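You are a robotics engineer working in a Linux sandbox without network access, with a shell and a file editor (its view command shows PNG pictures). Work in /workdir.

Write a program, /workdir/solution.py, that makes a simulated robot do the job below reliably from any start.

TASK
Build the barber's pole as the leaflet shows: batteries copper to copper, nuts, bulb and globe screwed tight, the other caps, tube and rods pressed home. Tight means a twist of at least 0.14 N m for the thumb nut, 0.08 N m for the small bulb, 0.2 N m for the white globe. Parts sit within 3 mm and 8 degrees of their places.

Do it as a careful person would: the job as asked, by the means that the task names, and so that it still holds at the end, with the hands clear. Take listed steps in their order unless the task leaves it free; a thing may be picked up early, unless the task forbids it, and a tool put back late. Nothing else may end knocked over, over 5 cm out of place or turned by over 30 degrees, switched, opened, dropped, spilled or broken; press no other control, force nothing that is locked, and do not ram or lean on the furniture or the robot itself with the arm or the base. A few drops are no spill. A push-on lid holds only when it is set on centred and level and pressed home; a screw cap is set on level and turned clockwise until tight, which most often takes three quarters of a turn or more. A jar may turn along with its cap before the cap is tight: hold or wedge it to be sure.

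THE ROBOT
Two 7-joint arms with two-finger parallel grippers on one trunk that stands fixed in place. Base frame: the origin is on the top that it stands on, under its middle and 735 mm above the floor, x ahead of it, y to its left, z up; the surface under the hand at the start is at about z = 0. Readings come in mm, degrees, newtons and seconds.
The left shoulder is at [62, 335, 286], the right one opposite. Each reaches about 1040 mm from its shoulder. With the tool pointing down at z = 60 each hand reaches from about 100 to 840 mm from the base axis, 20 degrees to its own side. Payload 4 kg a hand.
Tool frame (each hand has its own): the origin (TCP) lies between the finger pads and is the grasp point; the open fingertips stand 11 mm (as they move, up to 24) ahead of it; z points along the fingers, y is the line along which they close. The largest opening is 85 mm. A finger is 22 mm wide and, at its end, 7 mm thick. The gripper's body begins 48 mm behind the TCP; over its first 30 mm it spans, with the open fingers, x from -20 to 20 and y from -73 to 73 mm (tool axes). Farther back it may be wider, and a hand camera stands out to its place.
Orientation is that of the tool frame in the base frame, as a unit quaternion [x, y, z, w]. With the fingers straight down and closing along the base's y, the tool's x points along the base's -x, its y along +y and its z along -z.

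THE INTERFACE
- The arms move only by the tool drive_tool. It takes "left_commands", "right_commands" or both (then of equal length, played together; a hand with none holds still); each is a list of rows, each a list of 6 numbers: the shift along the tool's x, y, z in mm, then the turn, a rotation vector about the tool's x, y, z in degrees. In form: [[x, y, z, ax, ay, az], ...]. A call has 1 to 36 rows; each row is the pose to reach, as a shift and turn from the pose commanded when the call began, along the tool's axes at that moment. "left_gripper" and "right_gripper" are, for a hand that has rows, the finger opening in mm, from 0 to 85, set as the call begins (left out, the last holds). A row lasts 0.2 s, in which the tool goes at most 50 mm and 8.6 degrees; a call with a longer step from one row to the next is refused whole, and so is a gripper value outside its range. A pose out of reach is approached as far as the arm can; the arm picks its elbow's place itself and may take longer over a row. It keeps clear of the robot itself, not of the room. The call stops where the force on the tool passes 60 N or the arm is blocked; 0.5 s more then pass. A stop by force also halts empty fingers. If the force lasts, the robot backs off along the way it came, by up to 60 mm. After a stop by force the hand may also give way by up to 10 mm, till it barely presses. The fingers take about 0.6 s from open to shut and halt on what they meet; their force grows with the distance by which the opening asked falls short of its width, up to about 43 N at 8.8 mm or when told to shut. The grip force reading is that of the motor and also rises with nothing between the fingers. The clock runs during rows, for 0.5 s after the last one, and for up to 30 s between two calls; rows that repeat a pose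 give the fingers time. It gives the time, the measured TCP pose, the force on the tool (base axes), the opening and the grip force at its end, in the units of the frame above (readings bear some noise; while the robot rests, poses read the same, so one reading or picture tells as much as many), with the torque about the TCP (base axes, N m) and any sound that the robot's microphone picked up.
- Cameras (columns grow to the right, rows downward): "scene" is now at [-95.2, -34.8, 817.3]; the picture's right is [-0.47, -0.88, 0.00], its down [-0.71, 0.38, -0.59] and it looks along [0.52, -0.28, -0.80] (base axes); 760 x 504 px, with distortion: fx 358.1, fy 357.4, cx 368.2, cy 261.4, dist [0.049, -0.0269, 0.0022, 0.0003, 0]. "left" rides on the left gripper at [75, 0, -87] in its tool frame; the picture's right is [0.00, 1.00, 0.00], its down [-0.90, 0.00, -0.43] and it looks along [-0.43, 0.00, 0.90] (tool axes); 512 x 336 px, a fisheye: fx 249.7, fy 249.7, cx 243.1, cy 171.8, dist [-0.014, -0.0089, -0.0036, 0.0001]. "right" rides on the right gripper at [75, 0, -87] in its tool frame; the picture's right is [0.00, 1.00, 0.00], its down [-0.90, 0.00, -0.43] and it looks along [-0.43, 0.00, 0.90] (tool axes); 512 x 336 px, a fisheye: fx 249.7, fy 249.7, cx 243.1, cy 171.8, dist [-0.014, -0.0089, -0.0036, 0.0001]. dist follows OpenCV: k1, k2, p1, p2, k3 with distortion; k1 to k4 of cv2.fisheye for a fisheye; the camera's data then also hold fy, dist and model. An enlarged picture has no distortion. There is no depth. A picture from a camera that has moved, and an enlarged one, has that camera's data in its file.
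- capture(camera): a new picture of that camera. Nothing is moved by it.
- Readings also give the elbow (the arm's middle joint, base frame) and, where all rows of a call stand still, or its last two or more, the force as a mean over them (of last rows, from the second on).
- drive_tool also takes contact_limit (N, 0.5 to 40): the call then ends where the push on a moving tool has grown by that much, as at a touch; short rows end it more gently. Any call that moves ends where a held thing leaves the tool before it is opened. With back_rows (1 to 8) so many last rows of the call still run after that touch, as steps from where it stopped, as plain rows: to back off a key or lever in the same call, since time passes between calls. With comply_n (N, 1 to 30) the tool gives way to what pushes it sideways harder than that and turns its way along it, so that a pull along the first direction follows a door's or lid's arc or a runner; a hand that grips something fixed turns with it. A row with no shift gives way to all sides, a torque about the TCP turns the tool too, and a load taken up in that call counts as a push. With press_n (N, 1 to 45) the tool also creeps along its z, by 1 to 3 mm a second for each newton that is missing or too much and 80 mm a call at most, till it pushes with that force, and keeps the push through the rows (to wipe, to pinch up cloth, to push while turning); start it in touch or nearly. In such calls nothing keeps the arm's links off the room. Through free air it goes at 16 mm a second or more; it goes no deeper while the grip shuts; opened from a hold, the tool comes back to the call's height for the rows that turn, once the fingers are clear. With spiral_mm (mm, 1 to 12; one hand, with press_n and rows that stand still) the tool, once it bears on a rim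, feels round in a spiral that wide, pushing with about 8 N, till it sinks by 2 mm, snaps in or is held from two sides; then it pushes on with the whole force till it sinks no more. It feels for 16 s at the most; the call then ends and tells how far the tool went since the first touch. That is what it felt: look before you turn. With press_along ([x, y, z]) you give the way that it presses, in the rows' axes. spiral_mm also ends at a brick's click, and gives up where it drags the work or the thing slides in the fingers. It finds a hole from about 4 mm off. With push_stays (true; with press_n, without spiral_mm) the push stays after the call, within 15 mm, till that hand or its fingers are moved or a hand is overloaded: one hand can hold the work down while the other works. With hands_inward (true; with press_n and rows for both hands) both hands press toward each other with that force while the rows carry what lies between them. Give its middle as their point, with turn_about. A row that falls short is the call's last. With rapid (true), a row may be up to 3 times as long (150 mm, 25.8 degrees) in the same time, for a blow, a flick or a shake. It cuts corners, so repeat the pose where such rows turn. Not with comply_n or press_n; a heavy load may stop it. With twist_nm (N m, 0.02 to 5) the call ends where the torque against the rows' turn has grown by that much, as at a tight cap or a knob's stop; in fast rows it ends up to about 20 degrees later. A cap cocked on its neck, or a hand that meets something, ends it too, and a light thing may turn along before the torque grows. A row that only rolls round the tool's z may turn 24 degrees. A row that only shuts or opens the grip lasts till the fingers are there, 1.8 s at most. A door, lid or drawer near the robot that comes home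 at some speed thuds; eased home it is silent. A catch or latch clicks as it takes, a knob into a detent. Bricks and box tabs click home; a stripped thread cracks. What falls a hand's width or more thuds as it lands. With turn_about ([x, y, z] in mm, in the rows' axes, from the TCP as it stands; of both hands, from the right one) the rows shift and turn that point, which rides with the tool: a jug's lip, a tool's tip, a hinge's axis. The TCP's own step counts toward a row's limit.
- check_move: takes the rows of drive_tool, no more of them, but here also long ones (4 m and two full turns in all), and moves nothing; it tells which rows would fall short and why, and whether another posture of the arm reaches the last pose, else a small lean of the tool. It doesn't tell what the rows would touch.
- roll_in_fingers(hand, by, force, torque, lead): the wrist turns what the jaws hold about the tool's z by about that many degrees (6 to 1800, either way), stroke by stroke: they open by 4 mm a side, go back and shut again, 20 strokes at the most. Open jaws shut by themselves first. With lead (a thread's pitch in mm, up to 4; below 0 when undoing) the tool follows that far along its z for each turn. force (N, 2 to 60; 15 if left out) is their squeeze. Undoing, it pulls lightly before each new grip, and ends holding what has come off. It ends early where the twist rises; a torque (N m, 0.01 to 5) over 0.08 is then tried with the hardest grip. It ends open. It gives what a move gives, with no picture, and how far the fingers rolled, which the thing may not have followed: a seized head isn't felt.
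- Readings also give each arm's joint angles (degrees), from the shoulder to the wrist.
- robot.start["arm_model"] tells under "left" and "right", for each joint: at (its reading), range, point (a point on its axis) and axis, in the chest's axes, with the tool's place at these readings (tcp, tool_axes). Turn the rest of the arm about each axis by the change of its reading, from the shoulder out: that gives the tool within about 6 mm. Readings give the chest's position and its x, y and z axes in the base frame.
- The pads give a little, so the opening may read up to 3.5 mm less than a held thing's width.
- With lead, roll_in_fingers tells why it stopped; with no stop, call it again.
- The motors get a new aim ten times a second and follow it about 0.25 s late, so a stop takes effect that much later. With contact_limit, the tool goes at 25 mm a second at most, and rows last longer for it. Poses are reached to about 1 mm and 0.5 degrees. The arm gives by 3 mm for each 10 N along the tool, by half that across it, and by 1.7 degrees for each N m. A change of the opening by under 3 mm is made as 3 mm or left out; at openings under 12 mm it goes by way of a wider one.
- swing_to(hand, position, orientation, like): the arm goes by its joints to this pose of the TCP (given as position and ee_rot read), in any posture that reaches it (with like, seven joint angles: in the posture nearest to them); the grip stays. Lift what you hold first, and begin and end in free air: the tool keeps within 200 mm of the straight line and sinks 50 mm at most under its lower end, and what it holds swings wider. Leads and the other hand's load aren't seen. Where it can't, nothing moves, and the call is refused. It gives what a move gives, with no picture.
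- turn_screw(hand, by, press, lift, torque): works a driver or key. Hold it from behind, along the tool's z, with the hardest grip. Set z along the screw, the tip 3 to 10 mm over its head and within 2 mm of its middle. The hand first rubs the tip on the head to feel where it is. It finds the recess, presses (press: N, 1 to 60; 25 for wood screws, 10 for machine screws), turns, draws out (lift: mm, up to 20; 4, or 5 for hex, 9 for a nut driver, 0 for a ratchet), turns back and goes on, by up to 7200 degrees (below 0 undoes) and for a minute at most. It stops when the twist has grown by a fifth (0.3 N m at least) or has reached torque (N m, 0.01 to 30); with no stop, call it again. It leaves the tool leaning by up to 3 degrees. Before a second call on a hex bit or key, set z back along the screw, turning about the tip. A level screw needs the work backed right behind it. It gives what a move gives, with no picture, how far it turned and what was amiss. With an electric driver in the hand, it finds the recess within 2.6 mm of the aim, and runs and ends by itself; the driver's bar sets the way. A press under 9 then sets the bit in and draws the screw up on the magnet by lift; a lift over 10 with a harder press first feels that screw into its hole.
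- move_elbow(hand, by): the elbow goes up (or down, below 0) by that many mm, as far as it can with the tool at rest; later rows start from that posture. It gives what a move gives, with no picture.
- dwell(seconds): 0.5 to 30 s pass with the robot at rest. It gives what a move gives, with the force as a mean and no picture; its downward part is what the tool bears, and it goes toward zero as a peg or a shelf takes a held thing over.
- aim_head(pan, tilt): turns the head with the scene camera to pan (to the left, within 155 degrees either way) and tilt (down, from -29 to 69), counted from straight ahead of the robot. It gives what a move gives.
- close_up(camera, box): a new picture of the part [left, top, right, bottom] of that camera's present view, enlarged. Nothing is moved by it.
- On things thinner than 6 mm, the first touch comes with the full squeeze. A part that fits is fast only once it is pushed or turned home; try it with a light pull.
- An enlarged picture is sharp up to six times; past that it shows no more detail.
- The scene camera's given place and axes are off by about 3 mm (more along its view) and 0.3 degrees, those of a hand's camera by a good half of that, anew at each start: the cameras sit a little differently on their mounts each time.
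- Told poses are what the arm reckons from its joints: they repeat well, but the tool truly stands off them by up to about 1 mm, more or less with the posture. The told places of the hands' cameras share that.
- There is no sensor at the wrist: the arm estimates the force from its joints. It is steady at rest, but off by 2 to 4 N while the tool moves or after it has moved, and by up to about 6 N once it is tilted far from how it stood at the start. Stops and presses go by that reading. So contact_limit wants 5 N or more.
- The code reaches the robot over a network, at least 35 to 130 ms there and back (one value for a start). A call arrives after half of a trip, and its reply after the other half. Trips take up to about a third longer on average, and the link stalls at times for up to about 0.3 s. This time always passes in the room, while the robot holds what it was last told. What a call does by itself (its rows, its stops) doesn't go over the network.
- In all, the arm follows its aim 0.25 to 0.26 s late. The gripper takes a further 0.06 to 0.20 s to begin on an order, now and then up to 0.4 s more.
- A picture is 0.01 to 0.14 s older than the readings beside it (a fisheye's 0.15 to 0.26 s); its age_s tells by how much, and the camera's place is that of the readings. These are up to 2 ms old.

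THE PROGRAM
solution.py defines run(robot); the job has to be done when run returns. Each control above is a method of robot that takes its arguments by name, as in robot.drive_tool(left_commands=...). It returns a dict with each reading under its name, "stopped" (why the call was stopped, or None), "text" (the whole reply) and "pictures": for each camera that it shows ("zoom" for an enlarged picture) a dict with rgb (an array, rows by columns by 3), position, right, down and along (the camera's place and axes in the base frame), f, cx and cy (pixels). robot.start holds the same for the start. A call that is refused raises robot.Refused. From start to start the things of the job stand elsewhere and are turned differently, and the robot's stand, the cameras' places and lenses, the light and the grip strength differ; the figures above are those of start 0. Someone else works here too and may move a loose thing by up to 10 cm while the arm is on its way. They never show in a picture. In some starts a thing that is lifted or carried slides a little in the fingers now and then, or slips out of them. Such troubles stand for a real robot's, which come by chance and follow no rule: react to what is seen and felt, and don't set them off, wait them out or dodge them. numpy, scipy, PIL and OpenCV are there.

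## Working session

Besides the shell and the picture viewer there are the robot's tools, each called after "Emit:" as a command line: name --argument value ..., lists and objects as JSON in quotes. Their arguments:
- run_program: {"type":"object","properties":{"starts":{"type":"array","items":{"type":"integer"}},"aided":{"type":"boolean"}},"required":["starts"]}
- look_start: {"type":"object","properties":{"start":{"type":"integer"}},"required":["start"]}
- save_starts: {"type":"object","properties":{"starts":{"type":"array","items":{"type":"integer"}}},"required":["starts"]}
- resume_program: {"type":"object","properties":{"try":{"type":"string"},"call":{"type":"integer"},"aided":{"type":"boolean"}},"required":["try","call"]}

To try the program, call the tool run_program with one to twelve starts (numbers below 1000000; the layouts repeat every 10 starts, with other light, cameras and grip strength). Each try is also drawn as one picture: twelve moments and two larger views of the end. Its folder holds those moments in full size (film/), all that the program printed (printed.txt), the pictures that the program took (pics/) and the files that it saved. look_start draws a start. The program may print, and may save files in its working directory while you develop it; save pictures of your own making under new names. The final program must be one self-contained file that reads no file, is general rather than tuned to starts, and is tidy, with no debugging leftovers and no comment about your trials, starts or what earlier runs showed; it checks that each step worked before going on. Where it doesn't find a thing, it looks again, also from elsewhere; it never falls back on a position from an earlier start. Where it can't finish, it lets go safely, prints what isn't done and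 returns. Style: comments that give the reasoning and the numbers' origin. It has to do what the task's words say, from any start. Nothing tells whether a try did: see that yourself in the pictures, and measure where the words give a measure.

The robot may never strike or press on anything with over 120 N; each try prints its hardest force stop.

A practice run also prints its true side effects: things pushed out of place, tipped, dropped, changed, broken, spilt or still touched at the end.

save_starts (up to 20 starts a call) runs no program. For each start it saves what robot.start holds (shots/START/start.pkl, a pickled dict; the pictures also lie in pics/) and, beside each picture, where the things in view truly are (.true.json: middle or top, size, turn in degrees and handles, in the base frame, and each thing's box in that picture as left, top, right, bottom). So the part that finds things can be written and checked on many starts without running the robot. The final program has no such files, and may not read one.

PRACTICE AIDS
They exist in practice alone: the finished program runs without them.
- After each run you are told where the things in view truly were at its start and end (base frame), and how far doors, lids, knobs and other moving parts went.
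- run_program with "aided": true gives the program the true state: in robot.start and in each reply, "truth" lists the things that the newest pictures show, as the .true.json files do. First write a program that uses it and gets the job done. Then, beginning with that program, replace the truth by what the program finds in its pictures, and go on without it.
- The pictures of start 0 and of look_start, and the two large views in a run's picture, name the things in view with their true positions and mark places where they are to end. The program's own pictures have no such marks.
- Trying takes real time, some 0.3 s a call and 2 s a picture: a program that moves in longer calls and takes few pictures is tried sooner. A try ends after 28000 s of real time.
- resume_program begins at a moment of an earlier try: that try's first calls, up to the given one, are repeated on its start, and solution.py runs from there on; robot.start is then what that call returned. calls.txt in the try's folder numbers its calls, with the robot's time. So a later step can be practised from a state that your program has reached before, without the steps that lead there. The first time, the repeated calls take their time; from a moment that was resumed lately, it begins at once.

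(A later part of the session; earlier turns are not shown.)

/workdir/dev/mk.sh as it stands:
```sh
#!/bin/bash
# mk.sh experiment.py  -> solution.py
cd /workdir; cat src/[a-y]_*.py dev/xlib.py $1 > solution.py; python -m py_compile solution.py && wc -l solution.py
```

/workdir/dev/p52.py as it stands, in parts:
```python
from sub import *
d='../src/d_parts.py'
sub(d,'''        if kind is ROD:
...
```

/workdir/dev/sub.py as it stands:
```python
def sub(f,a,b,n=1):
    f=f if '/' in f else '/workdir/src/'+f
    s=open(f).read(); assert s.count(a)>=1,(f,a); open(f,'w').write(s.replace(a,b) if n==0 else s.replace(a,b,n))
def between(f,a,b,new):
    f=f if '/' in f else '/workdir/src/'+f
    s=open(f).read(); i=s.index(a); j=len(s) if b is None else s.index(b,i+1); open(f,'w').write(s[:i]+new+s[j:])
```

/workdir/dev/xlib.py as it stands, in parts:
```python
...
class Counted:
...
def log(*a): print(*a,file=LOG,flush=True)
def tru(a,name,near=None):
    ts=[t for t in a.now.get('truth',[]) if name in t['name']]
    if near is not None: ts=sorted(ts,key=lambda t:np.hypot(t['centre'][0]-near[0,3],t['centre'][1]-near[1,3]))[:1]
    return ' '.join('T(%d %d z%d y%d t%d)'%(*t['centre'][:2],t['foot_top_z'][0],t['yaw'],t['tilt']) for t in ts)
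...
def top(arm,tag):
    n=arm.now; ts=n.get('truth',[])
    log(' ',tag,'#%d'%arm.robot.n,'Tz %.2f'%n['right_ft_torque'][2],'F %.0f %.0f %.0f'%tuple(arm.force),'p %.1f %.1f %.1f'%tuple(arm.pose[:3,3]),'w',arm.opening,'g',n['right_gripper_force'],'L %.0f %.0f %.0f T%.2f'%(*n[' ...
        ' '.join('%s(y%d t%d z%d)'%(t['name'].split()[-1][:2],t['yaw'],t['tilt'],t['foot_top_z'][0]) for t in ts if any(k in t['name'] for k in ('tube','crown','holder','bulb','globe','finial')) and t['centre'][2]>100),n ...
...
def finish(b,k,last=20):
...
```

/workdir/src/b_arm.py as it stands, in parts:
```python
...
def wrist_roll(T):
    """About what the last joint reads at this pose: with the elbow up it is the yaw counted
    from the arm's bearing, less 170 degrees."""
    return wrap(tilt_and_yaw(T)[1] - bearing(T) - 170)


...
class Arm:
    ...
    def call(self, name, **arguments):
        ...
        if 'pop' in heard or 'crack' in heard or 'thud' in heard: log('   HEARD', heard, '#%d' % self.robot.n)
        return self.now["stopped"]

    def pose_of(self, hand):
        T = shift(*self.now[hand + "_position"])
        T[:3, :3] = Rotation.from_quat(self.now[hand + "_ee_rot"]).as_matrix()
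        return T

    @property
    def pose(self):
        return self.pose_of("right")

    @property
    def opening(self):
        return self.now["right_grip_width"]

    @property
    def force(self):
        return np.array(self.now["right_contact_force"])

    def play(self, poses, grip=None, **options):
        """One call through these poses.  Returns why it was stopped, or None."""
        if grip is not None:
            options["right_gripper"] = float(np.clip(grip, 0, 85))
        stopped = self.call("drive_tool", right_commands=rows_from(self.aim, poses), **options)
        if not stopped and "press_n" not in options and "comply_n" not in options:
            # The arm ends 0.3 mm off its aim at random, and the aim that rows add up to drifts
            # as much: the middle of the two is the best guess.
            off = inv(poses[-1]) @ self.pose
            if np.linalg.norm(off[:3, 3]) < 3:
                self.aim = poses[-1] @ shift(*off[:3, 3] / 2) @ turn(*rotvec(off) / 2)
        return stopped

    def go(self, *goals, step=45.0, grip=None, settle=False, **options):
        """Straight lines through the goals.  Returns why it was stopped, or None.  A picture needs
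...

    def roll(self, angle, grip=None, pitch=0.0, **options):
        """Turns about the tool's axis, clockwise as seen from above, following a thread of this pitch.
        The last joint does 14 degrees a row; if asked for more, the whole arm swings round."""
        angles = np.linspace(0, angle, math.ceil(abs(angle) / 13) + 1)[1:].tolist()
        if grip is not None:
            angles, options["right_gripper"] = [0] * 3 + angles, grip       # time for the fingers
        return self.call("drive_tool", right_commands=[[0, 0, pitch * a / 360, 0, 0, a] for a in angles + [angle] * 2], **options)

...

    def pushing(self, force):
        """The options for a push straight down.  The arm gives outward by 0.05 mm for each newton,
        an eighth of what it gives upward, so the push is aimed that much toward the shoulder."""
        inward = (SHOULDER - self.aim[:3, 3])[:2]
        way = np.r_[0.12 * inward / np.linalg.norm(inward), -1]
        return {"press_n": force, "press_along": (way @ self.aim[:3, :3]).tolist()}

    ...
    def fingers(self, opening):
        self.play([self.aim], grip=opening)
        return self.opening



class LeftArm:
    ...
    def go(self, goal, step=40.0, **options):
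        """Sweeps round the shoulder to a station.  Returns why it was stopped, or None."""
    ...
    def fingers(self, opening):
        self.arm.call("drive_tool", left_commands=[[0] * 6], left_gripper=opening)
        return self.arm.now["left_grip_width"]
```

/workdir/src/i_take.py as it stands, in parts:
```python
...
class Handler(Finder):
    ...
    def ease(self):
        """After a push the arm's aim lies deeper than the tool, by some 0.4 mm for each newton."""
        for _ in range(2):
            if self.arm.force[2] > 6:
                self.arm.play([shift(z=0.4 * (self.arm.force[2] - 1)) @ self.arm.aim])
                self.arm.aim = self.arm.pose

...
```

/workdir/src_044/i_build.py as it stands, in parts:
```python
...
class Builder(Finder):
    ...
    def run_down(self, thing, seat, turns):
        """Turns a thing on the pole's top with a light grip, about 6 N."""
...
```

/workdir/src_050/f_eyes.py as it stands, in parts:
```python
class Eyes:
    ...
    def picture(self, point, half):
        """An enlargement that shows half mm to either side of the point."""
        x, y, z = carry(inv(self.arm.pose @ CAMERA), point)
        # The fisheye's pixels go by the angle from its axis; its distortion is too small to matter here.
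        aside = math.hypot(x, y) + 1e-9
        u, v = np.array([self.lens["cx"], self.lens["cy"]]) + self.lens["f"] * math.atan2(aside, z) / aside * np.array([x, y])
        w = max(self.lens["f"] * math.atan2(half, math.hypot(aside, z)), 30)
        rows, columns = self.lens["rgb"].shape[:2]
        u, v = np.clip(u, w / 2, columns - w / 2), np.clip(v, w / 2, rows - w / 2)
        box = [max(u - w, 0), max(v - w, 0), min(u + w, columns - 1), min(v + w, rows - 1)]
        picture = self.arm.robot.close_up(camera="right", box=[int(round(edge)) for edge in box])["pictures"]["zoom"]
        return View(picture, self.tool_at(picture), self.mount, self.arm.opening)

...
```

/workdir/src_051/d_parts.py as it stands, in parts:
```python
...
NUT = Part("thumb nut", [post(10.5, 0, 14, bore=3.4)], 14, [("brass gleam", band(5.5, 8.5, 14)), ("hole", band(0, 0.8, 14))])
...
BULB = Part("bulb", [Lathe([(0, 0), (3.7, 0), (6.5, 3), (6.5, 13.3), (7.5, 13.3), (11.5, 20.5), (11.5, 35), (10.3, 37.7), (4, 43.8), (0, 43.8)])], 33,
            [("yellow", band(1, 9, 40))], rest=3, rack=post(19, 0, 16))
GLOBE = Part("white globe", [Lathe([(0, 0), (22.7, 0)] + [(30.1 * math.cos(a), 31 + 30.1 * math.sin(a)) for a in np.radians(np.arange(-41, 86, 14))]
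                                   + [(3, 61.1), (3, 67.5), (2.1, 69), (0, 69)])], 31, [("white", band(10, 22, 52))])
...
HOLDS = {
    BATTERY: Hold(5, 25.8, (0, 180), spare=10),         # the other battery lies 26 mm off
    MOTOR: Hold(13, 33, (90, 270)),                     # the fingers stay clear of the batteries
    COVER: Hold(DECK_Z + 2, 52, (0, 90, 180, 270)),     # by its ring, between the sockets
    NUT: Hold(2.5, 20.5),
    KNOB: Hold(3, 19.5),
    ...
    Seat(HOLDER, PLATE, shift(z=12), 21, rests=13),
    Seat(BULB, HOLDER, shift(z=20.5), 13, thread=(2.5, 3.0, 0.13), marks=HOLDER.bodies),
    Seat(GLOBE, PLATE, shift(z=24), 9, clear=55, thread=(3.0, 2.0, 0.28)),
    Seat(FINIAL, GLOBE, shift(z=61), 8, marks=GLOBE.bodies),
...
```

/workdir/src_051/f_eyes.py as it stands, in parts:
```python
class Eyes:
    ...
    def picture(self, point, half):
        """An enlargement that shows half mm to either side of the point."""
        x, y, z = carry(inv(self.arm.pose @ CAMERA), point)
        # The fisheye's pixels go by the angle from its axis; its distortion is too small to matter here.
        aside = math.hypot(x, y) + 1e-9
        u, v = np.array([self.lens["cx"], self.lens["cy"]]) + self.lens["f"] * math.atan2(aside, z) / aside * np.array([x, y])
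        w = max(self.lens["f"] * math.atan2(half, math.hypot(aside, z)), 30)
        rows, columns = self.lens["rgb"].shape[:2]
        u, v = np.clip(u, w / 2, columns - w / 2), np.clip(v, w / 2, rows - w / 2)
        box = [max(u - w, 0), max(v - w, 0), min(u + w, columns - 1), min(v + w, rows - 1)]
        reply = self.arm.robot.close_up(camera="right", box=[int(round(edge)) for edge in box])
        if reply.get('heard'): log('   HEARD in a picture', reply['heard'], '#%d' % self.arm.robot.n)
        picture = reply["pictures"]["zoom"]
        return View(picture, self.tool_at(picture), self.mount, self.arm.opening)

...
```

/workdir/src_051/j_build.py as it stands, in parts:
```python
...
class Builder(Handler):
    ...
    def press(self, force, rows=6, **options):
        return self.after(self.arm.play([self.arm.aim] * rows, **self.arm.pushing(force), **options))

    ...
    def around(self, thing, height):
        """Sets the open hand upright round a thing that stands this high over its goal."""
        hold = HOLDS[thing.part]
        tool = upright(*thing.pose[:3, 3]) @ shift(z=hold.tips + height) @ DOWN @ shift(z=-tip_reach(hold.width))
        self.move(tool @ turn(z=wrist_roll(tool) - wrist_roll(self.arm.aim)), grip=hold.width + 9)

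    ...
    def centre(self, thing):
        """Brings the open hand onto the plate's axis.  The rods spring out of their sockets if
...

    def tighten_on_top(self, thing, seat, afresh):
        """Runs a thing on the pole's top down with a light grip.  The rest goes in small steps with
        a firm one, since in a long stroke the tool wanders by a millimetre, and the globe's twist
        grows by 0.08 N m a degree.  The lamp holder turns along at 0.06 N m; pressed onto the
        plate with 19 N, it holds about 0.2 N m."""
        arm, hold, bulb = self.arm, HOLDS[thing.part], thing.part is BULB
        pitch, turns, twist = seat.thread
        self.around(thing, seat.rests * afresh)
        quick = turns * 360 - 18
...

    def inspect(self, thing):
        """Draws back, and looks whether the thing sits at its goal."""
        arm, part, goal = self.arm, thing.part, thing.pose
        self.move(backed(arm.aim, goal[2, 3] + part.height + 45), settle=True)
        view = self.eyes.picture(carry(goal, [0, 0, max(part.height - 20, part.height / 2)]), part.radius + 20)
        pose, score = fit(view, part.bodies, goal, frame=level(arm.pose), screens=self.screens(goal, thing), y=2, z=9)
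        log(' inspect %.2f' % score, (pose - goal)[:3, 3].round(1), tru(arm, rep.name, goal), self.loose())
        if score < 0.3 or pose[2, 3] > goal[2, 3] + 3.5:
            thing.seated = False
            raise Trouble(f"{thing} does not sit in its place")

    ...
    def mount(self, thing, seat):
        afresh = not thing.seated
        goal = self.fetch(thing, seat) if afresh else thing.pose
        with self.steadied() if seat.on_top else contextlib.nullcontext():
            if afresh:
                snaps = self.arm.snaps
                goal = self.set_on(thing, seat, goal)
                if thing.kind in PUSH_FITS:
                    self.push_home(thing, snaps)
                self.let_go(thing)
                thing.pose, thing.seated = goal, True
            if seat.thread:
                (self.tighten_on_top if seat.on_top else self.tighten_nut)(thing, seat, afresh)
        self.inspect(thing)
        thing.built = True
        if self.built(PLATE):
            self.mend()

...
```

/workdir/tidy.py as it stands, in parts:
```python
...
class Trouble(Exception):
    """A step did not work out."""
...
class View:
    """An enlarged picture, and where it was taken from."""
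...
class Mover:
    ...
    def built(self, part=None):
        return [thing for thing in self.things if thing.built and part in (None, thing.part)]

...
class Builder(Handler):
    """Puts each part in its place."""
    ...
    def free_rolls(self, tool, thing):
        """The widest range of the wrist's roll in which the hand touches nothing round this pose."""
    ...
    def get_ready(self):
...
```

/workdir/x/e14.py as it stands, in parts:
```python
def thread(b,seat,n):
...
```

```bash
cd /workdir; cp -r src src_054; cat > /tmp/ed.py <<'EOF'
from sub import *
between('b_arm.py','    def roll(self, angle','    def pushing(self','''    def roll(self, angle, grip=None, pitch=0.0, step=13):
        """Turns about the tool's axis, clockwise as seen from above, following a thread of this pitch.
        The last joint does 14 degrees a row; if asked for more, the whole arm swings round."""
        angles, options = np.linspace(0, angle, math.ceil(abs(angle) / step) + 1)[1:].tolist(), {}
        if grip is not None:
            angles, options["right_gripper"] = [0] * 3 + angles, grip       # time for the fingers
        return self.call("drive_tool", right_commands=[[0, 0, pitch * a / 360, 0, 0, a] for a in angles + [angle] * 2], **options)

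    def drag(self, **options):
        """Turns on by 72 degrees.  Returns the mean twist, as one reading on the move scatters by 0.06 N m."""
        readings = []
        for _ in range(8):
            self.call("drive_tool", right_commands=[[0, 0, 0, 0, 0, 9]], **options)
            readings.append(self.twist)
        return np.mean(readings)

    def wind(self, angle, width):
        """Grips a thing of this width firmly, turns it slowly, and lets go.  Returns the twist that it
        held: the reading is off by up to 0.15 N m, but its drop as the fingers open is good to 0.03."""
        self.fingers(width - 10)
        self.roll(angle, step=2)
        loaded = self.twist
        top(self, 'wound %d' % angle)
        self.fingers(width + 9)
        top(self, '  held %.2f' % (loaded - self.twist))
        return loaded - self.twist

''')
sub('b_arm.py','''    def play(self, poses, grip=None, **options):
        """One call''','''    @property
    def twist(self):
        return self.now["right_ft_torque"][2]

    def play(self, poses, grip=None, **options):
        """One call''')
between('j_build.py','    def tighten_on_top(','    def inspect(','''    def run_down(self, thing, seat, squeeze):
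        """Runs a thing on the pole's top down its thread with a light grip, to just short of the end:
        in a long stroke the tool wanders by a millimetre, which a firm grip would pass on to the rods."""
        arm, width = self.arm, HOLDS[thing.part].width
        pitch, turns, _ = seat.thread
        self.around(thing, seat.rests)
        quick = turns * 360 - 18
        strokes = math.ceil(quick / 250)
        for _ in range(strokes):
            arm.roll(wrist_roll(arm.pose) - quick / strokes / 2, grip=width + 9)
            self.centre(thing)
            arm.roll(quick / strokes, grip=width - squeeze, pitch=pitch)
            top(arm, 'stroke')
        arm.fingers(width + 9)

    def tighten_bulb(self, bulb, seat, afresh):
        """The lamp holder turns along at 0.05 N m.  Pressed onto the plate with 25 N it holds 0.15 N m,
        and so limits the twist to about twice what is asked.  The same turn with open fingers
        shows what the reading is off by."""
        arm, width, felt = self.arm, HOLDS[BULB].width, []
        if afresh:
            self.run_down(bulb, seat, 2.8)
        for force in (25, 25, 25, 28, 28, 28, 31, 31):
            self.around(bulb, 2.5)      # under the push, the fingers slide down the glass by as much
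            arm.roll(wrist_roll(arm.pose) - 36)
            idle = arm.drag()
            arm.roll(-72)
            self.centre(bulb)
            arm.fingers(width - 10)
            self.press(force, rows=3)
            felt.append(arm.drag(**arm.pushing(force)) - idle)
            top(arm, 'idle %.2f felt %.2f' % (idle, felt[-1]))
            self.ease()
            arm.fingers(width + 9)
            if len(felt) > 1 and np.mean(felt[-2:]) >= seat.thread[2]:
                return
        raise Trouble(f"{bulb} does not come tight")

    def tighten_globe(self, globe, seat, afresh):
        """The globe's twist rises gently over the last 20 degrees of its thread.  From there on it
        rises by 0.07 N m a degree, and at 0.8 N m the rods spring out: a stroke of 6 degrees stays
        under that, and three such strokes against the twist take the globe to the end."""
        arm, held = self.arm, []
        if afresh:
            self.run_down(globe, seat, 4.5)
        self.around(globe, 0)
        arm.roll(wrist_roll(arm.pose) - 90)
        while wrist_roll(arm.pose) > -120:
            self.centre(globe)
            held.append(arm.wind(9 if held and held[-1] < 0.1 else 6, HOLDS[GLOBE].width))
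            if sum(twist >= seat.thread[2] for twist in held) == 3:
                return
        raise Trouble(f"{globe} does not come tight")

''')
sub('j_build.py','''            if seat.thread:
                (self.tighten_on_top if seat.on_top else self.tighten_nut)(thing, seat, afresh)''','''            if seat.thread:
                {NUT: self.tighten_nut, BULB: self.tighten_bulb, GLOBE: self.tighten_globe}[thing.kind](thing, seat, afresh)''')
sub('d_parts.py','thread=(2.5, 3.0, 0.13)','thread=(2.5, 3.0, 0.11)')
sub('d_parts.py','thread=(3.0, 2.0, 0.28)','thread=(3.0, 2.0, 0.23)')
between('f_eyes.py','        reply = self.arm.robot.close_up','        return View(','''        picture = self.arm.robot.close_up(camera="right", box=[int(round(edge)) for edge in box])["pictures"]["zoom"]
''')
EOF
cd dev; PYTHONPATH=. python /tmp/ed.py; grep -n "nudge\|\.roll(" ../src/*.py | cut -c1-170; time python fake.py 0 3
```

```text
../src/b_arm.py:200:        self.roll(angle, step=2)
../src/c_shapes.py:33:                           for a, b in zip(self.profile, np.roll(self.profile, -1, 0))])
../src/c_shapes.py:40:        sides = np.roll(self.profile, -1, 0) - self.profile
../src/c_shapes.py:43:        for (r, z), side, normal, before in zip(self.profile, sides, normals, np.roll(normals, 1, 0)):
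../src/h_find.py:226:        """Measures the work from straight over the seat, as each step may nudge it: first the whole
../src/j_build.py:161:                arm.roll(wrist_roll(arm.pose) - (low + high + quick / strokes) / 2, grip=hold.width + 9)
../src/j_build.py:162:                arm.roll(quick / strokes, grip=hold.shut, pitch=pitch)
../src/j_build.py:164:        arm.roll(wrist_roll(arm.pose) - min(high, (low + high) / 2 + 60), grip=hold.width + 9)
../src/j_build.py:229:            arm.roll(wrist_roll(arm.pose) - quick / strokes / 2, grip=width + 9)
../src/j_build.py:231:            arm.roll(quick / strokes, grip=width - squeeze, pitch=pitch)
../src/j_build.py:244:            arm.roll(wrist_roll(arm.pose) - 36)
../src/j_build.py:246:            arm.roll(-72)
../src/j_build.py:266:        arm.roll(wrist_roll(arm.pose) - 90)
0 cpu 32 sim 1108 calls 455 {'3': 6, '4': 6, '5': 6, '9': 0, '10': 4, '11': 8, '12': 8, '13': 8, '16': 7, '17': 0, '19': 0}
    rolls -140 140 | rolls -140 140 | plan 42 along 0.0 w 58.8 lean 8 rolls -21 -14 | plan 44 along 0.0 w 58.8 lean 8 rolls -21 -14 | plan 73 along 0.0 w 10 lean 8 rolls -95 -144 | plan 70 along 0.0 w 10 lean 8 rolls -117 -144 | steady [-71. 343. 208. -43.] [-74. 319. 208. -43.] | steady [-71. 343. 208. -43.] [-74. 319. 208. -43.] | steady [-71. 343. 208. -43.] [-74. 319. 208. -43.] | steady [-71. 343. 208. -43.] [-74. 319. 208. -43.] | plan 114 along 0.0 w 60 lean 32 rolls -16 31 | plan 112 along 0.0 w 60 lean 32 rolls -16 31
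3 cpu 31 sim 1113 calls 455 {'3': 6, '4': 6, '5': 6, '9': 0, '10': 4, '11': 8, '12': 8, '13': 8, '16': 7, '17': 0, '19': 0}
    rolls -140 140 | rolls -140 140 | plan 41 along 0.0 w 58.8 lean 8 rolls 62 57 | plan 43 along 0.0 w 58.8 lean 8 rolls 62 57 | steady [-77. 297. 208. -41.] [-80. 275. 208. -41.] | steady [-77. 297. 208. -41.] [-80. 275. 208. -41.] | steady [-77. 297. 208. -41.] [-80. 275. 208. -41.] | steady [-77. 297. 208. -41.] [-80. 275. 208. -41.] | plan 110 along 0.0 w 60 lean 32 rolls 2 23 | plan 110 along 0.0 w 60 lean 32 rolls 2 23
real	1m4.092s
user	1m3.685s
sys	0m0.147s
```

```bash
cd /workdir; cat > x/full2.py <<'EOF'
def probe(b,nut,angle):
    arm=b.arm
    arm.fingers(10.5); y0=tru(arm,'nut',nut.pose)
    arm.roll(angle,step=4); a=arm.twist; y1=tru(arm,'nut',nut.pose); g=arm.now['right_gripper_force']
    arm.fingers(29.5); h=a-arm.twist
    log('  NUT stroke %d held %.2f'%(angle,h),'g',g,y0,y1,tru(arm,'nut',nut.pose),tru(arm,'foot'),arm.now.get('heard',''),'roll %.0f'%wrist_roll(arm.pose))
    return h
_tn=Builder.tighten_nut
def tighten_nut(self,nut,seat,afresh):
    arm=self.arm
    if not self.built(NUT):
        _tn(self,nut,seat,afresh); low,high=self.free_rolls(arm.pose,nut)
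        arm.roll(wrist_roll(arm.pose)-min(high,(low+high)/2+60))
        for a in (6,10,14,18,22,26):
            if probe(self,nut,a)>0.3: break
        return
    hold=HOLDS[NUT]; pitch,turns,twist=seat.thread
    self.around(nut,seat.rests); low,high=self.free_rolls(arm.pose,nut)
    quick=(turns-0.2)*360; strokes=math.ceil(quick/(high-low))
    for _ in range(strokes):
        arm.roll(wrist_roll(arm.pose)-(low+high+quick/strokes)/2,grip=hold.width+9)
        arm.roll(quick/strokes,grip=hold.shut,pitch=pitch)
    arm.roll(wrist_roll(arm.pose)-high,grip=hold.width+9); a=12; n=0
    for k in range(16):
        if wrist_roll(arm.pose)-a<low: arm.roll(wrist_roll(arm.pose)-high)
        h=probe(self,nut,a)
        if h>0.3: break
        n+=h>0.06
        if n>=3: a+=3
Builder.tighten_nut=tighten_nut
def run(robot):
    b=Builder(Counted(robot))
    b.get_ready()
    finish(b,0)
EOF
dev/mk.sh x/full2.py
```

```text
2218 solution.py
```

Emit:
run_program --starts '[73,74,75]' --aided true

```text
start 73: the program ran to its end; ended at 1590 s after 794 calls; force stops 0; side effects: none; picture: runs/055_start73/film.png
truly, at the start (base frame, mm): iron pole foot middle [406.0, -203.0, 30.0], turned 133.0 degrees; gear motor middle [640.0, -184.0, 24.0], turned 158.0 degrees; round battery middle [720.0, -504.0, 19.0], turned 153.0 degrees; round battery middle [743.0, -458.0, 19.0], turned 153.0 degrees; red pole cover middle [536.0, -370.0, 23.0], turned 136.0 degrees; striped drum middle [287.0, -300.0, 70.0], turned 159.0 degrees; open sign middle [206.0, 148.0, 25.0], turned 152.0 degrees; thumb nut middle [588.0, -220.0, 7.0], turned 102.0 degrees; thumb nut middle [623.0, -256.0, 7.0], turned 148.0 degrees; ribbed switch cap middle [271.0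, 187.0, 8.0], turned 146.0 degrees; drive disc middle [723.0, -252.0, 15.0], turned 142.0 degrees; clear tube middle [171.0, -157.0, 80.0], turned 169.0 degrees; guard rod middle [148.0, 25.0, 92.0], turned 132.0 degrees; guard rod middle [121.0, 55.0, 92.0], turned 132.0 degrees; guard rod middle [94.0, 84.0, 92.0], turned 132.0 degrees; guard rod middle [67.0, 114.0, 92.0], turned 132.0 degrees
truly, at the end (base frame, mm): iron pole foot middle [406.0, -203.0, 30.0], turned 133.0 degrees; gear motor middle [406.0, -203.0, 36.0], turned 133.0 degrees; round battery middle [376.0, -231.0, 25.0], turned 133.0 degrees; round battery middle [436.0, -175.0, 25.0], turned -47.0 degrees; red pole cover middle [406.0, -203.0, 37.0], turned 133.0 degrees; striped drum middle [406.0, -202.0, 125.0], turned 173.0 degrees; open sign middle [453.0, -158.0, 66.0], turned 133.0 degrees; thumb nut middle [450.0, -250.0, 53.0], turned 90.0 degrees; thumb nut middle [362.0, -157.0, 53.0], turned 132.0 degrees; ribbed switch cap middle [360.0, -247.0, 54.0], turned 105.0 degrees; drive disc middle [406.0, -203.0, 66.0], turned 155.0 degrees; clear tube middle [406.0, -203.0, 126.0], turned 121.0 degrees; guard rod middle [360.0, -201.0, 132.0], turned 144.0 degrees; guard rod middle [405.0, -249.0, 132.0], turned 66.0 degrees; guard rod middle [452.0, -204.0, 132.0], turned 165.0 degrees; guard rod middle [407.0, -157.0, 132.0], turned 116.0 degrees

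start 74: the program ran to its end; ended at 1031 s after 520 calls; force stops 0; side effects: none; picture: runs/055_start74/film.png
truly, at the start (base frame, mm): iron pole foot middle [412.0, -197.0, 30.0], turned 141.0 degrees; gear motor middle [552.0, -117.0, 24.0], turned 124.0 degrees; round battery middle [656.0, -542.0, 19.0], turned 130.0 degrees; round battery middle [696.0, -509.0, 19.0], turned 130.0 degrees; red pole cover middle [543.0, -394.0, 23.0], turned 126.0 degrees; striped drum middle [258.0, -115.0, 70.0], turned 129.0 degrees; open sign middle [216.0, 158.0, 25.0], turned 135.0 degrees; thumb nut middle [678.0, -180.0, 7.0], turned 127.0 degrees; thumb nut middle [714.0, -379.0, 7.0], turned 112.0 degrees; ribbed switch cap middle [279.0, 202.0, 8.0], turned 139.0 degrees; drive disc middle [752.0, -327.0, 15.0], turned 170.0 degrees; clear tube middle [171.0, -139.0, 80.0], turned 123.0 degrees; guard rod middle [180.0, -17.0, 92.0], turned 129.0 degrees; guard rod middle [155.0, 14.0, 92.0], turned 129.0 degrees; guard rod middle [130.0, 46.0, 92.0], turned 129.0 degrees; guard rod middle [105.0, 77.0, 92.0], turned 129.0 degrees
truly, at the end (base frame, mm): iron pole foot middle [411.0, -197.0, 30.0], turned 141.0 degrees; gear motor middle [411.0, -197.0, 36.0], turned 141.0 degrees; round battery middle [385.0, -229.0, 25.0], turned 141.0 degrees; round battery middle [438.0, -165.0, 25.0], turned -39.0 degrees; red pole cover middle [412.0, -198.0, 37.0], turned 141.0 degrees; striped drum middle [410.0, -198.0, 125.0], turned 100.0 degrees; open sign middle [216.0, 158.0, 25.0], turned 135.0 degrees; thumb nut middle [461.0, -237.0, 53.0], turned 105.0 degrees; thumb nut middle [362.0, -157.0, 53.0], turned 106.0 degrees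; ribbed switch cap middle [372.0, -247.0, 54.0], turned 72.0 degrees; drive disc middle [411.0, -197.0, 66.0], turned -168.0 degrees; clear tube middle [412.0, -198.0, 126.0], turned 94.0 degrees; guard rod middle [366.0, -202.0, 132.0], turned 149.0 degrees; guard rod middle [522.0, -403.0, 5.0], turned 6.0 degrees; guard rod middle [130.0, 46.0, 92.0], turned 128.0 degrees; guard rod middle [105.0, 77.0, 92.0], turned 128.0 degrees
the guard rod does not go into its place.
the guard rod does not go into its place.
the guard rod does not go into its place.
the guard rod does not go into its place.
GAVE UP the guard rod could not be put in its place

start 75: the program ran to its end; ended at 1455 s after 703 calls; force stops 0; side effects: none; picture: runs/055_start75/film.png
truly, at the start (base frame, mm): iron pole foot middle [480.0, -215.0, 30.0], turned 134.0 degrees; gear motor middle [644.0, -173.0, 24.0], turned 170.0 degrees; round battery middle [759.0, -495.0, 19.0], turned 131.0 degrees; round battery middle [798.0, -461.0, 19.0], turned 131.0 degrees; red pole cover middle [607.0, -406.0, 23.0], turned 126.0 degrees; striped drum middle [305.0, -330.0, 70.0], turned 125.0 degrees; open sign middle [104.0, 40.0, 25.0], turned 158.0 degrees; thumb nut middle [681.0, -255.0, 7.0], turned 144.0 degrees; thumb nut middle [722.0, -214.0, 7.0], turned 123.0 degrees; ribbed switch cap middle [270.0, 125.0, 8.0], turned 160.0 degrees; drive disc middle [730.0, -326.0, 15.0], turned 174.0 degrees; clear tube middle [265.0, -243.0, 80.0], turned 149.0 degrees; guard rod middle [164.0, -161.0, 92.0], turned 131.0 degrees; guard rod middle [138.0, -131.0, 92.0], turned 131.0 degrees; guard rod middle [112.0, -101.0, 92.0], turned 131.0 degrees; guard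 rod middle [86.0, -70.0, 92.0], turned 131.0 degrees
truly, at the end (base frame, mm): iron pole foot middle [480.0, -215.0, 30.0], turned 134.0 degrees; gear motor middle [480.0, -215.0, 36.0], turned 133.0 degrees; round battery middle [511.0, -187.0, 25.0], turned -46.0 degrees; round battery middle [450.0, -243.0, 25.0], turned 134.0 degrees; red pole cover middle [480.0, -215.0, 37.0], turned 133.0 degrees; striped drum middle [480.0, -215.0, 125.0], turned 139.0 degrees; open sign middle [527.0, -171.0, 66.0], turned 134.0 degrees; thumb nut middle [524.0, -262.0, 53.0], turned 124.0 degrees; thumb nut middle [436.0, -169.0, 53.0], turned 118.0 degrees; ribbed switch cap middle [434.0, -259.0, 54.0], turned 112.0 degrees; drive disc middle [480.0, -215.0, 66.0], turned -173.0 degrees; clear tube middle [480.0, -215.0, 126.0], turned 152.0 degrees; guard rod middle [435.0, -214.0, 132.0], turned -176.0 degrees; guard rod middle [479.0, -261.0, 132.0], turned 44.0 degrees; guard rod middle [526.0, -216.0, 132.0], turned 14.0 degrees; guard rod middle [482.0, -169.0, 132.0], turned 24.0 degrees
```

```bash
cd /workdir; for s in 73 74 75; do echo == $s; grep -h "TROUBLE\|HEARD\|SLID\|NOHOLD\|DONE\|hardest\|GAVE\|NUT\|roll t\|idle\|held 0\|held -" runs/055_start$s/log.txt | cut -c1-190; done
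```

```text
== 73
  roll t396 #161 [ 0.2 -0.5 -4.9] F0 T(450 -250 z46 y94 t0) fingers rolled: 71.0 | strokes: 3 | stopped: the twist at the wrist rose to the torque asked for
  roll t407 #162 [-0.  -0.4 -5. ] F-0 T(450 -250 z46 y91 t0) fingers rolled: 2.0 | strokes: 2 | stopped: the twist at the wrist rose to the torque asked for
  NUT stroke 6 held 0.07 g 32.5 T(450 -250 z46 y91 t0) T(450 -250 z46 y91 t0) T(450 -250 z46 y91 t0) T(406 -203 z0 y133 t0)  roll 54
  NUT stroke 10 held 0.18 g 32.7 T(450 -250 z46 y91 t0) T(450 -250 z46 y90 t0) T(450 -250 z46 y90 t0) T(406 -203 z0 y133 t0)  roll 44
  NUT stroke 14 held -0.17 g 31.4 T(450 -250 z46 y90 t0) T(450 -250 z46 y90 t0) T(450 -250 z46 y90 t0) T(406 -203 z0 y133 t0)  roll 30
  NUT stroke 18 held 0.11 g 32.7 T(450 -250 z46 y90 t0) T(450 -250 z46 y90 t0) T(450 -250 z46 y90 t0) T(406 -203 z0 y133 t0)  roll 12
  NUT stroke 22 held 0.03 g 33.3 T(450 -250 z46 y90 t0) T(450 -250 z46 y90 t0) T(450 -250 z46 y90 t0) T(406 -203 z0 y133 t0)  roll -10
  NUT stroke 26 held 0.24 g 31.7 T(450 -250 z46 y90 t0) T(450 -250 z46 y89 t0) T(450 -250 z46 y89 t0) T(406 -203 z0 y133 t0)  roll -36
  NUT stroke 12 held -0.03 g 29.8 T(362 -157 z46 y-177 t0) T(362 -157 z46 y171 t0) T(362 -157 z46 y171 t0) T(406 -203 z0 y133 t0)  roll 127
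  NUT stroke 12 held 0.03 g 29.5 T(362 -157 z46 y171 t0) T(362 -157 z46 y160 t0) T(362 -157 z46 y160 t0) T(406 -203 z0 y133 t0)  roll 116
  NUT stroke 12 held 0.06 g 29.3 T(362 -157 z46 y160 t0) T(362 -157 z46 y148 t0) T(362 -157 z46 y148 t0) T(406 -203 z0 y133 t0)  roll 104
  NUT stroke 12 held 0.08 g 29.5 T(362 -157 z46 y148 t0) T(362 -157 z46 y137 t0) T(362 -157 z46 y137 t0) T(406 -203 z0 y133 t0)  roll 91
  NUT stroke 12 held 0.32 g 31.3 T(362 -157 z46 y137 t0) T(362 -157 z46 y132 t0) T(362 -157 z46 y132 t0) T(406 -203 z0 y133 t0)  roll 79
  idle 0.04 felt 0.21 #626 Tz 0.27 F -0 2 24 p 405.8 -203.0 266.7 w 22.8 g 26.8 L 1 -2 0 T0.29 tu(y121 t0 z46)  
  idle 0.03 felt 0.18 #656 Tz 0.15 F -1 2 25 p 406.4 -202.9 266.8 w 22.8 g 26.6 L 1 -2 -0 T0.31 tu(y121 t0 z46)  
    held 0.24 #715 Tz 0.21 F 1 1 1 p 406.0 -202.6 260.9 w 69.7 g 0.0 L -0 -1 -3 T0.58 tu(y121 t0 z46)  
    held 0.26 #719 Tz 0.07 F 1 -0 0 p 406.0 -202.6 261.0 w 68.7 g 0.0 L 0 -1 -3 T0.61 tu(y121 t0 z46)  
    held 0.25 #723 Tz 0.10 F 2 2 1 p 406.0 -202.7 261.0 w 68.7 g 0.2 L 0 -1 -3 T0.65 tu(y121 t0 z46)  
DONE 1581.7 loose 0
== 74
  roll t401 #164 [-0.1 -0.2 -5.4] F0 T(461 -237 z46 y110 t0) fingers rolled: 108.0 | strokes: 3 | stopped: the twist at the wrist rose to the torque asked for
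  roll t413 #165 [-0.2 -0.2 -5.5] F1 T(461 -237 z46 y106 t0) fingers rolled: 2.0 | strokes: 2 | stopped: the twist at the wrist rose to the torque asked for
  NUT stroke 6 held -0.05 g 29.4 T(461 -237 z46 y106 t0) T(461 -237 z46 y106 t0) T(461 -237 z46 y106 t0) T(412 -197 z0 y141 t0)  roll 54
  NUT stroke 10 held -0.09 g 28.4 T(461 -237 z46 y106 t0) T(461 -237 z46 y106 t0) T(461 -237 z46 y106 t0) T(412 -197 z0 y141 t0)  roll 44
  NUT stroke 14 held 0.32 g 27.9 T(461 -237 z46 y106 t0) T(461 -237 z46 y105 t0) T(461 -237 z46 y105 t0) T(412 -197 z0 y141 t0)  roll 30
  NUT stroke 12 held 0.02 g 26.9 T(362 -157 z46 y138 t0) T(362 -157 z46 y127 t0) T(362 -157 z46 y126 t0) T(411 -197 z0 y141 t0)  roll 128
  NUT stroke 12 held 0.11 g 26.3 T(362 -157 z46 y126 t0) T(362 -157 z46 y116 t0) T(362 -157 z46 y116 t0) T(411 -197 z0 y141 t0)  roll 116
  NUT stroke 12 held 0.15 g 28.1 T(362 -157 z46 y116 t0) T(362 -157 z46 y109 t0) T(362 -157 z46 y109 t0) T(411 -197 z0 y141 t0)  roll 104
  NUT stroke 12 held 0.15 g 30.0 T(362 -157 z46 y109 t0) T(362 -157 z46 y109 t0) T(362 -157 z46 y109 t0) T(411 -197 z0 y141 t0)  roll 92
  NUT stroke 15 held -0.10 g 28.7 T(362 -157 z46 y109 t0) T(362 -157 z46 y109 t0) T(362 -157 z46 y109 t0) T(411 -197 z0 y141 t0)  roll 77
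  NUT stroke 18 held 0.21 g 28.6 T(362 -157 z46 y109 t0) T(362 -157 z46 y109 t0) T(362 -157 z46 y109 t0) T(411 -197 z0 y141 t0)  roll 59
  NUT stroke 21 held -0.13 g 29.4 T(362 -157 z46 y109 t0) T(362 -157 z46 y109 t0) T(362 -157 z46 y109 t0) T(411 -197 z0 y141 t0)  roll 38
  NUT stroke 24 held 0.22 g 26.9 T(362 -157 z46 y109 t0) T(362 -157 z46 y108 t0) T(362 -157 z46 y108 t0) T(411 -197 z0 y141 t0)  roll 14
  NUT stroke 27 held -0.13 g 27.9 T(362 -157 z46 y108 t0) T(362 -157 z46 y108 t0) T(362 -157 z46 y108 t0) T(411 -197 z0 y141 t0)  roll -13
  NUT stroke 30 held 0.23 g 30.0 T(362 -157 z46 y108 t0) T(362 -157 z46 y108 t0) T(362 -157 z46 y108 t0) T(411 -197 z0 y141 t0)  roll -43
  NUT stroke 33 held 0.23 g 27.1 T(362 -157 z46 y108 t0) T(362 -157 z46 y108 t0) T(362 -157 z46 y108 t0) T(411 -197 z0 y141 t0)  roll -76
  NUT stroke 36 held -0.12 g 26.6 T(362 -157 z46 y107 t0) T(362 -157 z46 y107 t0) T(362 -157 z46 y107 t0) T(411 -197 z0 y141 t0)  roll -112
  NUT stroke 39 held 0.09 g 27.4 T(362 -157 z46 y107 t0) T(362 -157 z46 y107 t0) T(362 -157 z46 y107 t0) T(411 -197 z0 y141 t0)  roll 101
  NUT stroke 42 held 0.15 g 28.3 T(362 -157 z46 y107 t0) T(362 -157 z46 y107 t0) T(362 -157 z46 y107 t0) T(411 -197 z0 y141 t0)  roll 59
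  NUT stroke 45 held 0.18 g 26.7 T(362 -157 z46 y107 t0) T(362 -157 z46 y106 t0) T(362 -157 z46 y106 t0) T(411 -197 z0 y141 t0)  roll 14
  NUT stroke 48 held 0.17 g 27.1 T(362 -157 z46 y106 t0) T(362 -157 z46 y106 t0) T(362 -157 z46 y106 t0) T(411 -197 z0 y141 t0)  roll -34
 SLID [-0.  -0.1  2.5] [ 0.  0. -0.]
TROUBLE the guard rod does not go into its place [ 416. -244.   68.] T(417 -241 z56 y76 t1)
TROUBLE the guard rod does not go into its place [ 416. -244.   68.] T(416 -242 z56 y76 t1)
TROUBLE the guard rod does not go into its place [ 416. -244.   67.] T(416 -241 z56 y76 t1)
 SLID [-0.2  0.4 -2.5] [-0.  0. -0.]
TROUBLE the guard rod does not go into its place [ 416. -245.   71.] T(416 -241 z56 y76 t1)
GAVE UP the guard rod could not be put in its place
== 75
  roll t404 #164 [ 0.  -0.1 -4.4] F-1 T(524 -262 z46 y131 t0) fingers rolled: 136.0 | strokes: 3 | stopped: the twist at the wrist rose to the torque asked for
  roll t415 #165 [-0.2  0.2 -4.5] F-0 T(524 -262 z46 y124 t0) fingers rolled: 1.0 | strokes: 2 | stopped: the twist at the wrist rose to the torque asked for
  NUT stroke 6 held 0.43 g 37.8 T(524 -262 z46 y124 t0) T(524 -262 z46 y124 t0) T(524 -262 z46 y124 t0) T(480 -215 z0 y134 t0)  roll 54
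  NUT stroke 12 held -0.02 g 37.8 T(436 -169 z46 y176 t0) T(436 -169 z46 y164 t0) T(436 -169 z46 y164 t0) T(480 -215 z0 y134 t0)  roll 128
  NUT stroke 12 held -0.02 g 37.3 T(436 -169 z46 y164 t0) T(436 -169 z46 y153 t0) T(436 -169 z46 y153 t0) T(480 -215 z0 y134 t0)  roll 116
  NUT stroke 12 held 0.04 g 37.6 T(436 -169 z46 y153 t0) T(436 -169 z46 y141 t0) T(436 -169 z46 y141 t0) T(480 -215 z0 y134 t0)  roll 104
  NUT stroke 12 held 0.12 g 37.1 T(436 -169 z46 y141 t0) T(436 -169 z46 y129 t0) T(436 -169 z46 y129 t0) T(480 -215 z0 y134 t0)  roll 92
  NUT stroke 12 held 0.30 g 37.8 T(436 -169 z46 y129 t0) T(436 -169 z46 y118 t0) T(436 -169 z46 y118 t0) T(480 -215 z0 y134 t0)  roll 80
  idle -0.09 felt 0.16 #538 Tz -0.04 F -2 -2 25 p 480.7 -214.5 275.1 w 22.8 g 35.1 L -1 -2 -1 T0.07 tu(y153 t0 z46)  
  idle -0.02 felt 0.11 #570 Tz 0.10 F -3 -1 25 p 480.9 -214.6 275.6 w 22.8 g 41.7 L -1 -2 -0 T0.04 tu(y153 t0 z46)  
    held 0.18 #625 Tz 0.05 F 1 1 -1 p 480.5 -215.6 261.5 w 69.5 g 0.1 L -2 -2 -3 T0.18 tu(y153 t0 z46)  
    held 0.29 #629 Tz -0.05 F 1 1 -0 p 480.4 -215.6 261.5 w 69.5 g 0.0 L -2 -2 -3 T0.21 tu(y153 t0 z46)  
    held 0.37 #633 Tz -0.01 F 1 1 0 p 480.3 -215.5 261.6 w 69.5 g 0.1 L -2 -2 -3 T0.21 tu(y153 t0 z46)  
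    held 0.41 #637 Tz -0.05 F 0 1 -1 p 480.2 -215.5 261.7 w 68.8 g 0.1 L -2 -2 -3 T0.21 tu(y152 t0 z46)  
DONE 1448.6 loose 0
```

```bash
cd /workdir; awk '/^== 10/,0' runs/055_start74/log.txt | grep -v "^ J\|travel" | cut -c1-200 | head -150
```

```text
== 10 the guard rod #365 t796
 plan 55 along 0.0 w 10 lean 0 rolls 70 137
 sight 0.55 [0.4 0.1] 0.1
 close look guard rod [(0.85, [180.7, -17.6], 0.0)]
 plan 52 along 0.0 w 10 lean 0 rolls 70 137
 still there 0.78 [-0.1 -0.1 -0.6]
 in hand #376 [(0.67, [0.0, 0.1, 1.2])] w 9.9
 work 0.55 [-0.  -0.3]
 in hand #382 [(0.65, [-0.0, 0.0, 1.4]), (0.66, [-0.0, 0.0, 1.4])] w 9.9
 steer 0.81 0.86 [-0.3 -0. ] [0.6 1. ]
  touch #385 [ 0.  -0.4  1. ] F2 T(366 -202 z47 y149 t0) 
  press16 #386 [ 1.3 -0.4 -0.4] F16 T(366 -202 z47 y149 t0) 
  press24 #388 [ 2.4 -1.1 -3.2] F21 T(366 -202 z46 y149 t0) heard: snap
  eased #389 [-0.7  0.2  0.1] F1 T(366 -202 z46 y149 t0) 
 inspect 0.76 [ 0.1  0.1 -0.3] T(366 -202 z46 y149 t0) 0
== 11 the guard rod #392 t838
 plan 28 along 0.0 w 10 lean 0 rolls -94 -93
 sight 0.55 [-0.2  0. ] -0.1
 close look guard rod [(0.87, [155.9, 13.6], 0.0)]
 plan 21 along 0.0 w 10 lean 0 rolls -104 -93
 still there 0.78 [-0.1 -0.1 -0.3]
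 in hand #404 [(0.72, [0.0, 0.0, 0.1])] w 9.6
 work 0.53 [ 0.1 -0.3]
 in hand #411 [(0.38, [-0.0, 0.3, -1.2]), (0.38, [-0.0, 0.3, -1.1])] w 9.6
 steer 0.73 0.97 [6.5 0.7] [ 0.2 -6.3]
 steer 0.81 0.63 [-3.3 -0.8] [0.7 2.8]
 steer 0.80 0.86 [-0.3  0.3] [-0.   0.4]
  touch #418 [ 0.3  0.9 23. ] F2 T(416 -241 z56 y76 t1) 
 in hand #419 [(0.33, [-3.0, 0.2, -1.4]), (0.33, [-3.0, 0.2, -1.4])] w 9.6
 steer 0.79 0.93 [0.6 0.5] [-0.3  0.2]
  touch #422 [-0.8  0.7 22.6] F1 T(416 -241 z56 y76 t1) 
 steer 0.80 0.84 [0.2 0.8] [-1.4  0.5]
  touch #425 [-0.2  0.1 22.5] F1 T(416 -241 z56 y76 t1) 
 steer 0.80 0.87 [-0.3  0.4] [-0.6  0.4]
  touch #428 [ 0.4  0.6 22.6] F0 T(417 -241 z56 y76 t1) 
 steer 0.80 0.85 [0.5 0.1] [ 0.2 -0. ]
  touch #431 [ 0.5 -0.1 22.5] F-0 T(417 -241 z56 y76 t1) 
TROUBLE the guard rod does not go into its place [ 416. -244.   68.] T(417 -241 z56 y76 t1)
== 11 the guard rod #431 t896
 sight 0.56 [-0.1  0.1] 0.0
 work 0.53 [ 0.1 -0.1]
 in hand #437 [(0.34, [-4.0, -1.6, -1.8]), (0.22, [-4.5, -1.1, -18.3])] w 9.6
 steer 0.78 0.68 [ 0.3 -0.9] [-0.2  0.2]
  touch #440 [ 1.   0.3 22.2] F2 T(417 -242 z56 y76 t1) 
 in hand #441 [(0.31, [-4.4, -0.6, -3.9]), (0.31, [-4.4, -0.6, -3.7])] w 9.6
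 steer 0.81 0.90 [1.1 0.7] [ 0.3 -0.7]
  touch #444 [ 0.5 -0.1 22.1] F1 T(417 -242 z56 y76 t0) 
 steer 0.79 0.48 [-2.7 -0. ] [0.5 2.7]
 steer 0.79 0.40 [-0.5  0.2] [-0.5  0.4]
  touch #449 [-0.4  0.2 13.4] F1 T(416 -243 z47 y76 t0) 
 steer 0.80 0.42 [-2.1 -1. ] [-0.3  1.2]
 steer 0.72 0.81 [ 5.1 -0.2] [ 0.8 -5.1]
 steer 0.79 0.83 [ 0.  -0.1] [ 1.  -0.7]
  touch #457 [-0.1  0.1 22. ] F1 T(416 -242 z56 y76 t1) 
 steer 0.76 1.00 [ 3.7 -0.2] [ 0.2 -3.8]
 steer 0.79 0.69 [-2.1  0.6] [-0.5  2.1]
 steer 0.80 0.85 [-0.1  0.4] [-1.1  0.2]
  touch #464 [-0.5  0.2 21.7] F1 T(416 -242 z56 y76 t1) 
TROUBLE the guard rod does not go into its place [ 416. -244.   68.] T(416 -242 z56 y76 t1)
== 11 the guard rod #464 t938
 sight 0.53 [-0. -0.] 0.0
 work 0.53 [ 0.1 -0.3]
 in hand #470 [(0.36, [-6.7, -1.0, 1.1]), (0.36, [-6.7, -1.0, 1.1])] w 9.6
 steer 0.79 0.76 [ 0.7 -0.4] [ 0.2 -0.5]
  touch #473 [ 1.4  0.1 21.8] F2 T(417 -241 z56 y76 t1) 
 in hand #474 [(0.34, [-7.6, -0.6, -2.7]), (0.35, [-7.8, -0.5, -7.1])] w 9.6
 steer 0.76 0.87 [0.5 0.7] [ 0.4 -0.5]
  touch #477 [ 0.2  0.3 21.7] F0 T(417 -242 z56 y76 t1) 
 steer 0.78 0.90 [ 1.2 -0.2] [ 0.3 -1. ]
  touch #480 [ 0.2 -1.  21.6] F0 T(417 -242 z56 y76 t1) 
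 steer 0.79 0.80 [-0.  -0.4] [ 1.  -0.8]
  touch #483 [ 0.1  0.7 21.5] F1 T(417 -242 z56 y76 t0) 
 steer 0.73 0.51 [-2.5 -0.3] [0.3 3.2]
 steer 0.76 0.73 [7.2 2.7] [-1.6 -7. ]
 steer 0.80 0.83 [-2.3 -2.6] [1.8 1.6]
 steer 0.76 0.86 [0.1 0.1] [0.8 0.1]
  touch #492 [-0.   0.3 21.4] F1 T(416 -241 z56 y76 t1) 
TROUBLE the guard rod does not go into its place [ 416. -244.   67.] T(416 -241 z56 y76 t1)
== 11 the guard rod #492 t977
 sight 0.54 [-0.2 -0.1] -0.0
 work 0.55 [0.3 0. ]
 in hand #498 [(0.36, [-11.7, -0.6, 0.0]), (0.36, [-11.7, -0.6, 0.0])] w 9.6
 steer 0.81 0.76 [-0.4 -0.3] [-0.4  0. ]
  touch #501 [-0.1  0.5 22.6] F1 T(416 -241 z56 y76 t1) 
 in hand #502 [(0.36, [-11.4, -0.2, -1.9]), (0.36, [-11.4, -0.2, -1.9])] w 9.6
 SLID [-0.2  0.4 -2.5] [-0.  0. -0.]
 steer 0.78 0.74 [0.9 0.1] [-0.5 -0.4]
  touch #505 [-0.2 -0.2 25. ] F2 T(416 -241 z56 y76 t1) 
 steer 0.78 0.74 [0.4 0.5] [-0.7 -0.6]
  touch #508 [-0.1 -0.6 24.9] F1 T(416 -241 z56 y76 t1) 
 steer 0.81 0.73 [-0.3  0.3] [-0.4 -0.3]
  touch #511 [-0.3 -0.1 24.8] F1 T(416 -241 z56 y76 t1) 
 steer 0.79 0.83 [0.8 0.2] [-0.5 -1. ]
  touch #514 [-0.6 -0.7 24.6] F3 T(416 -241 z56 y76 t1) 
TROUBLE the guard rod does not go into its place [ 416. -245.   71.] T(416 -241 z56 y76 t1)
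GAVE UP the guard rod could not be put in its place
 aside to [ 454. -326.] -49
  eased #516 [0. 0. 0.] F2 T(454 -323 z0 y76 t1) 
```

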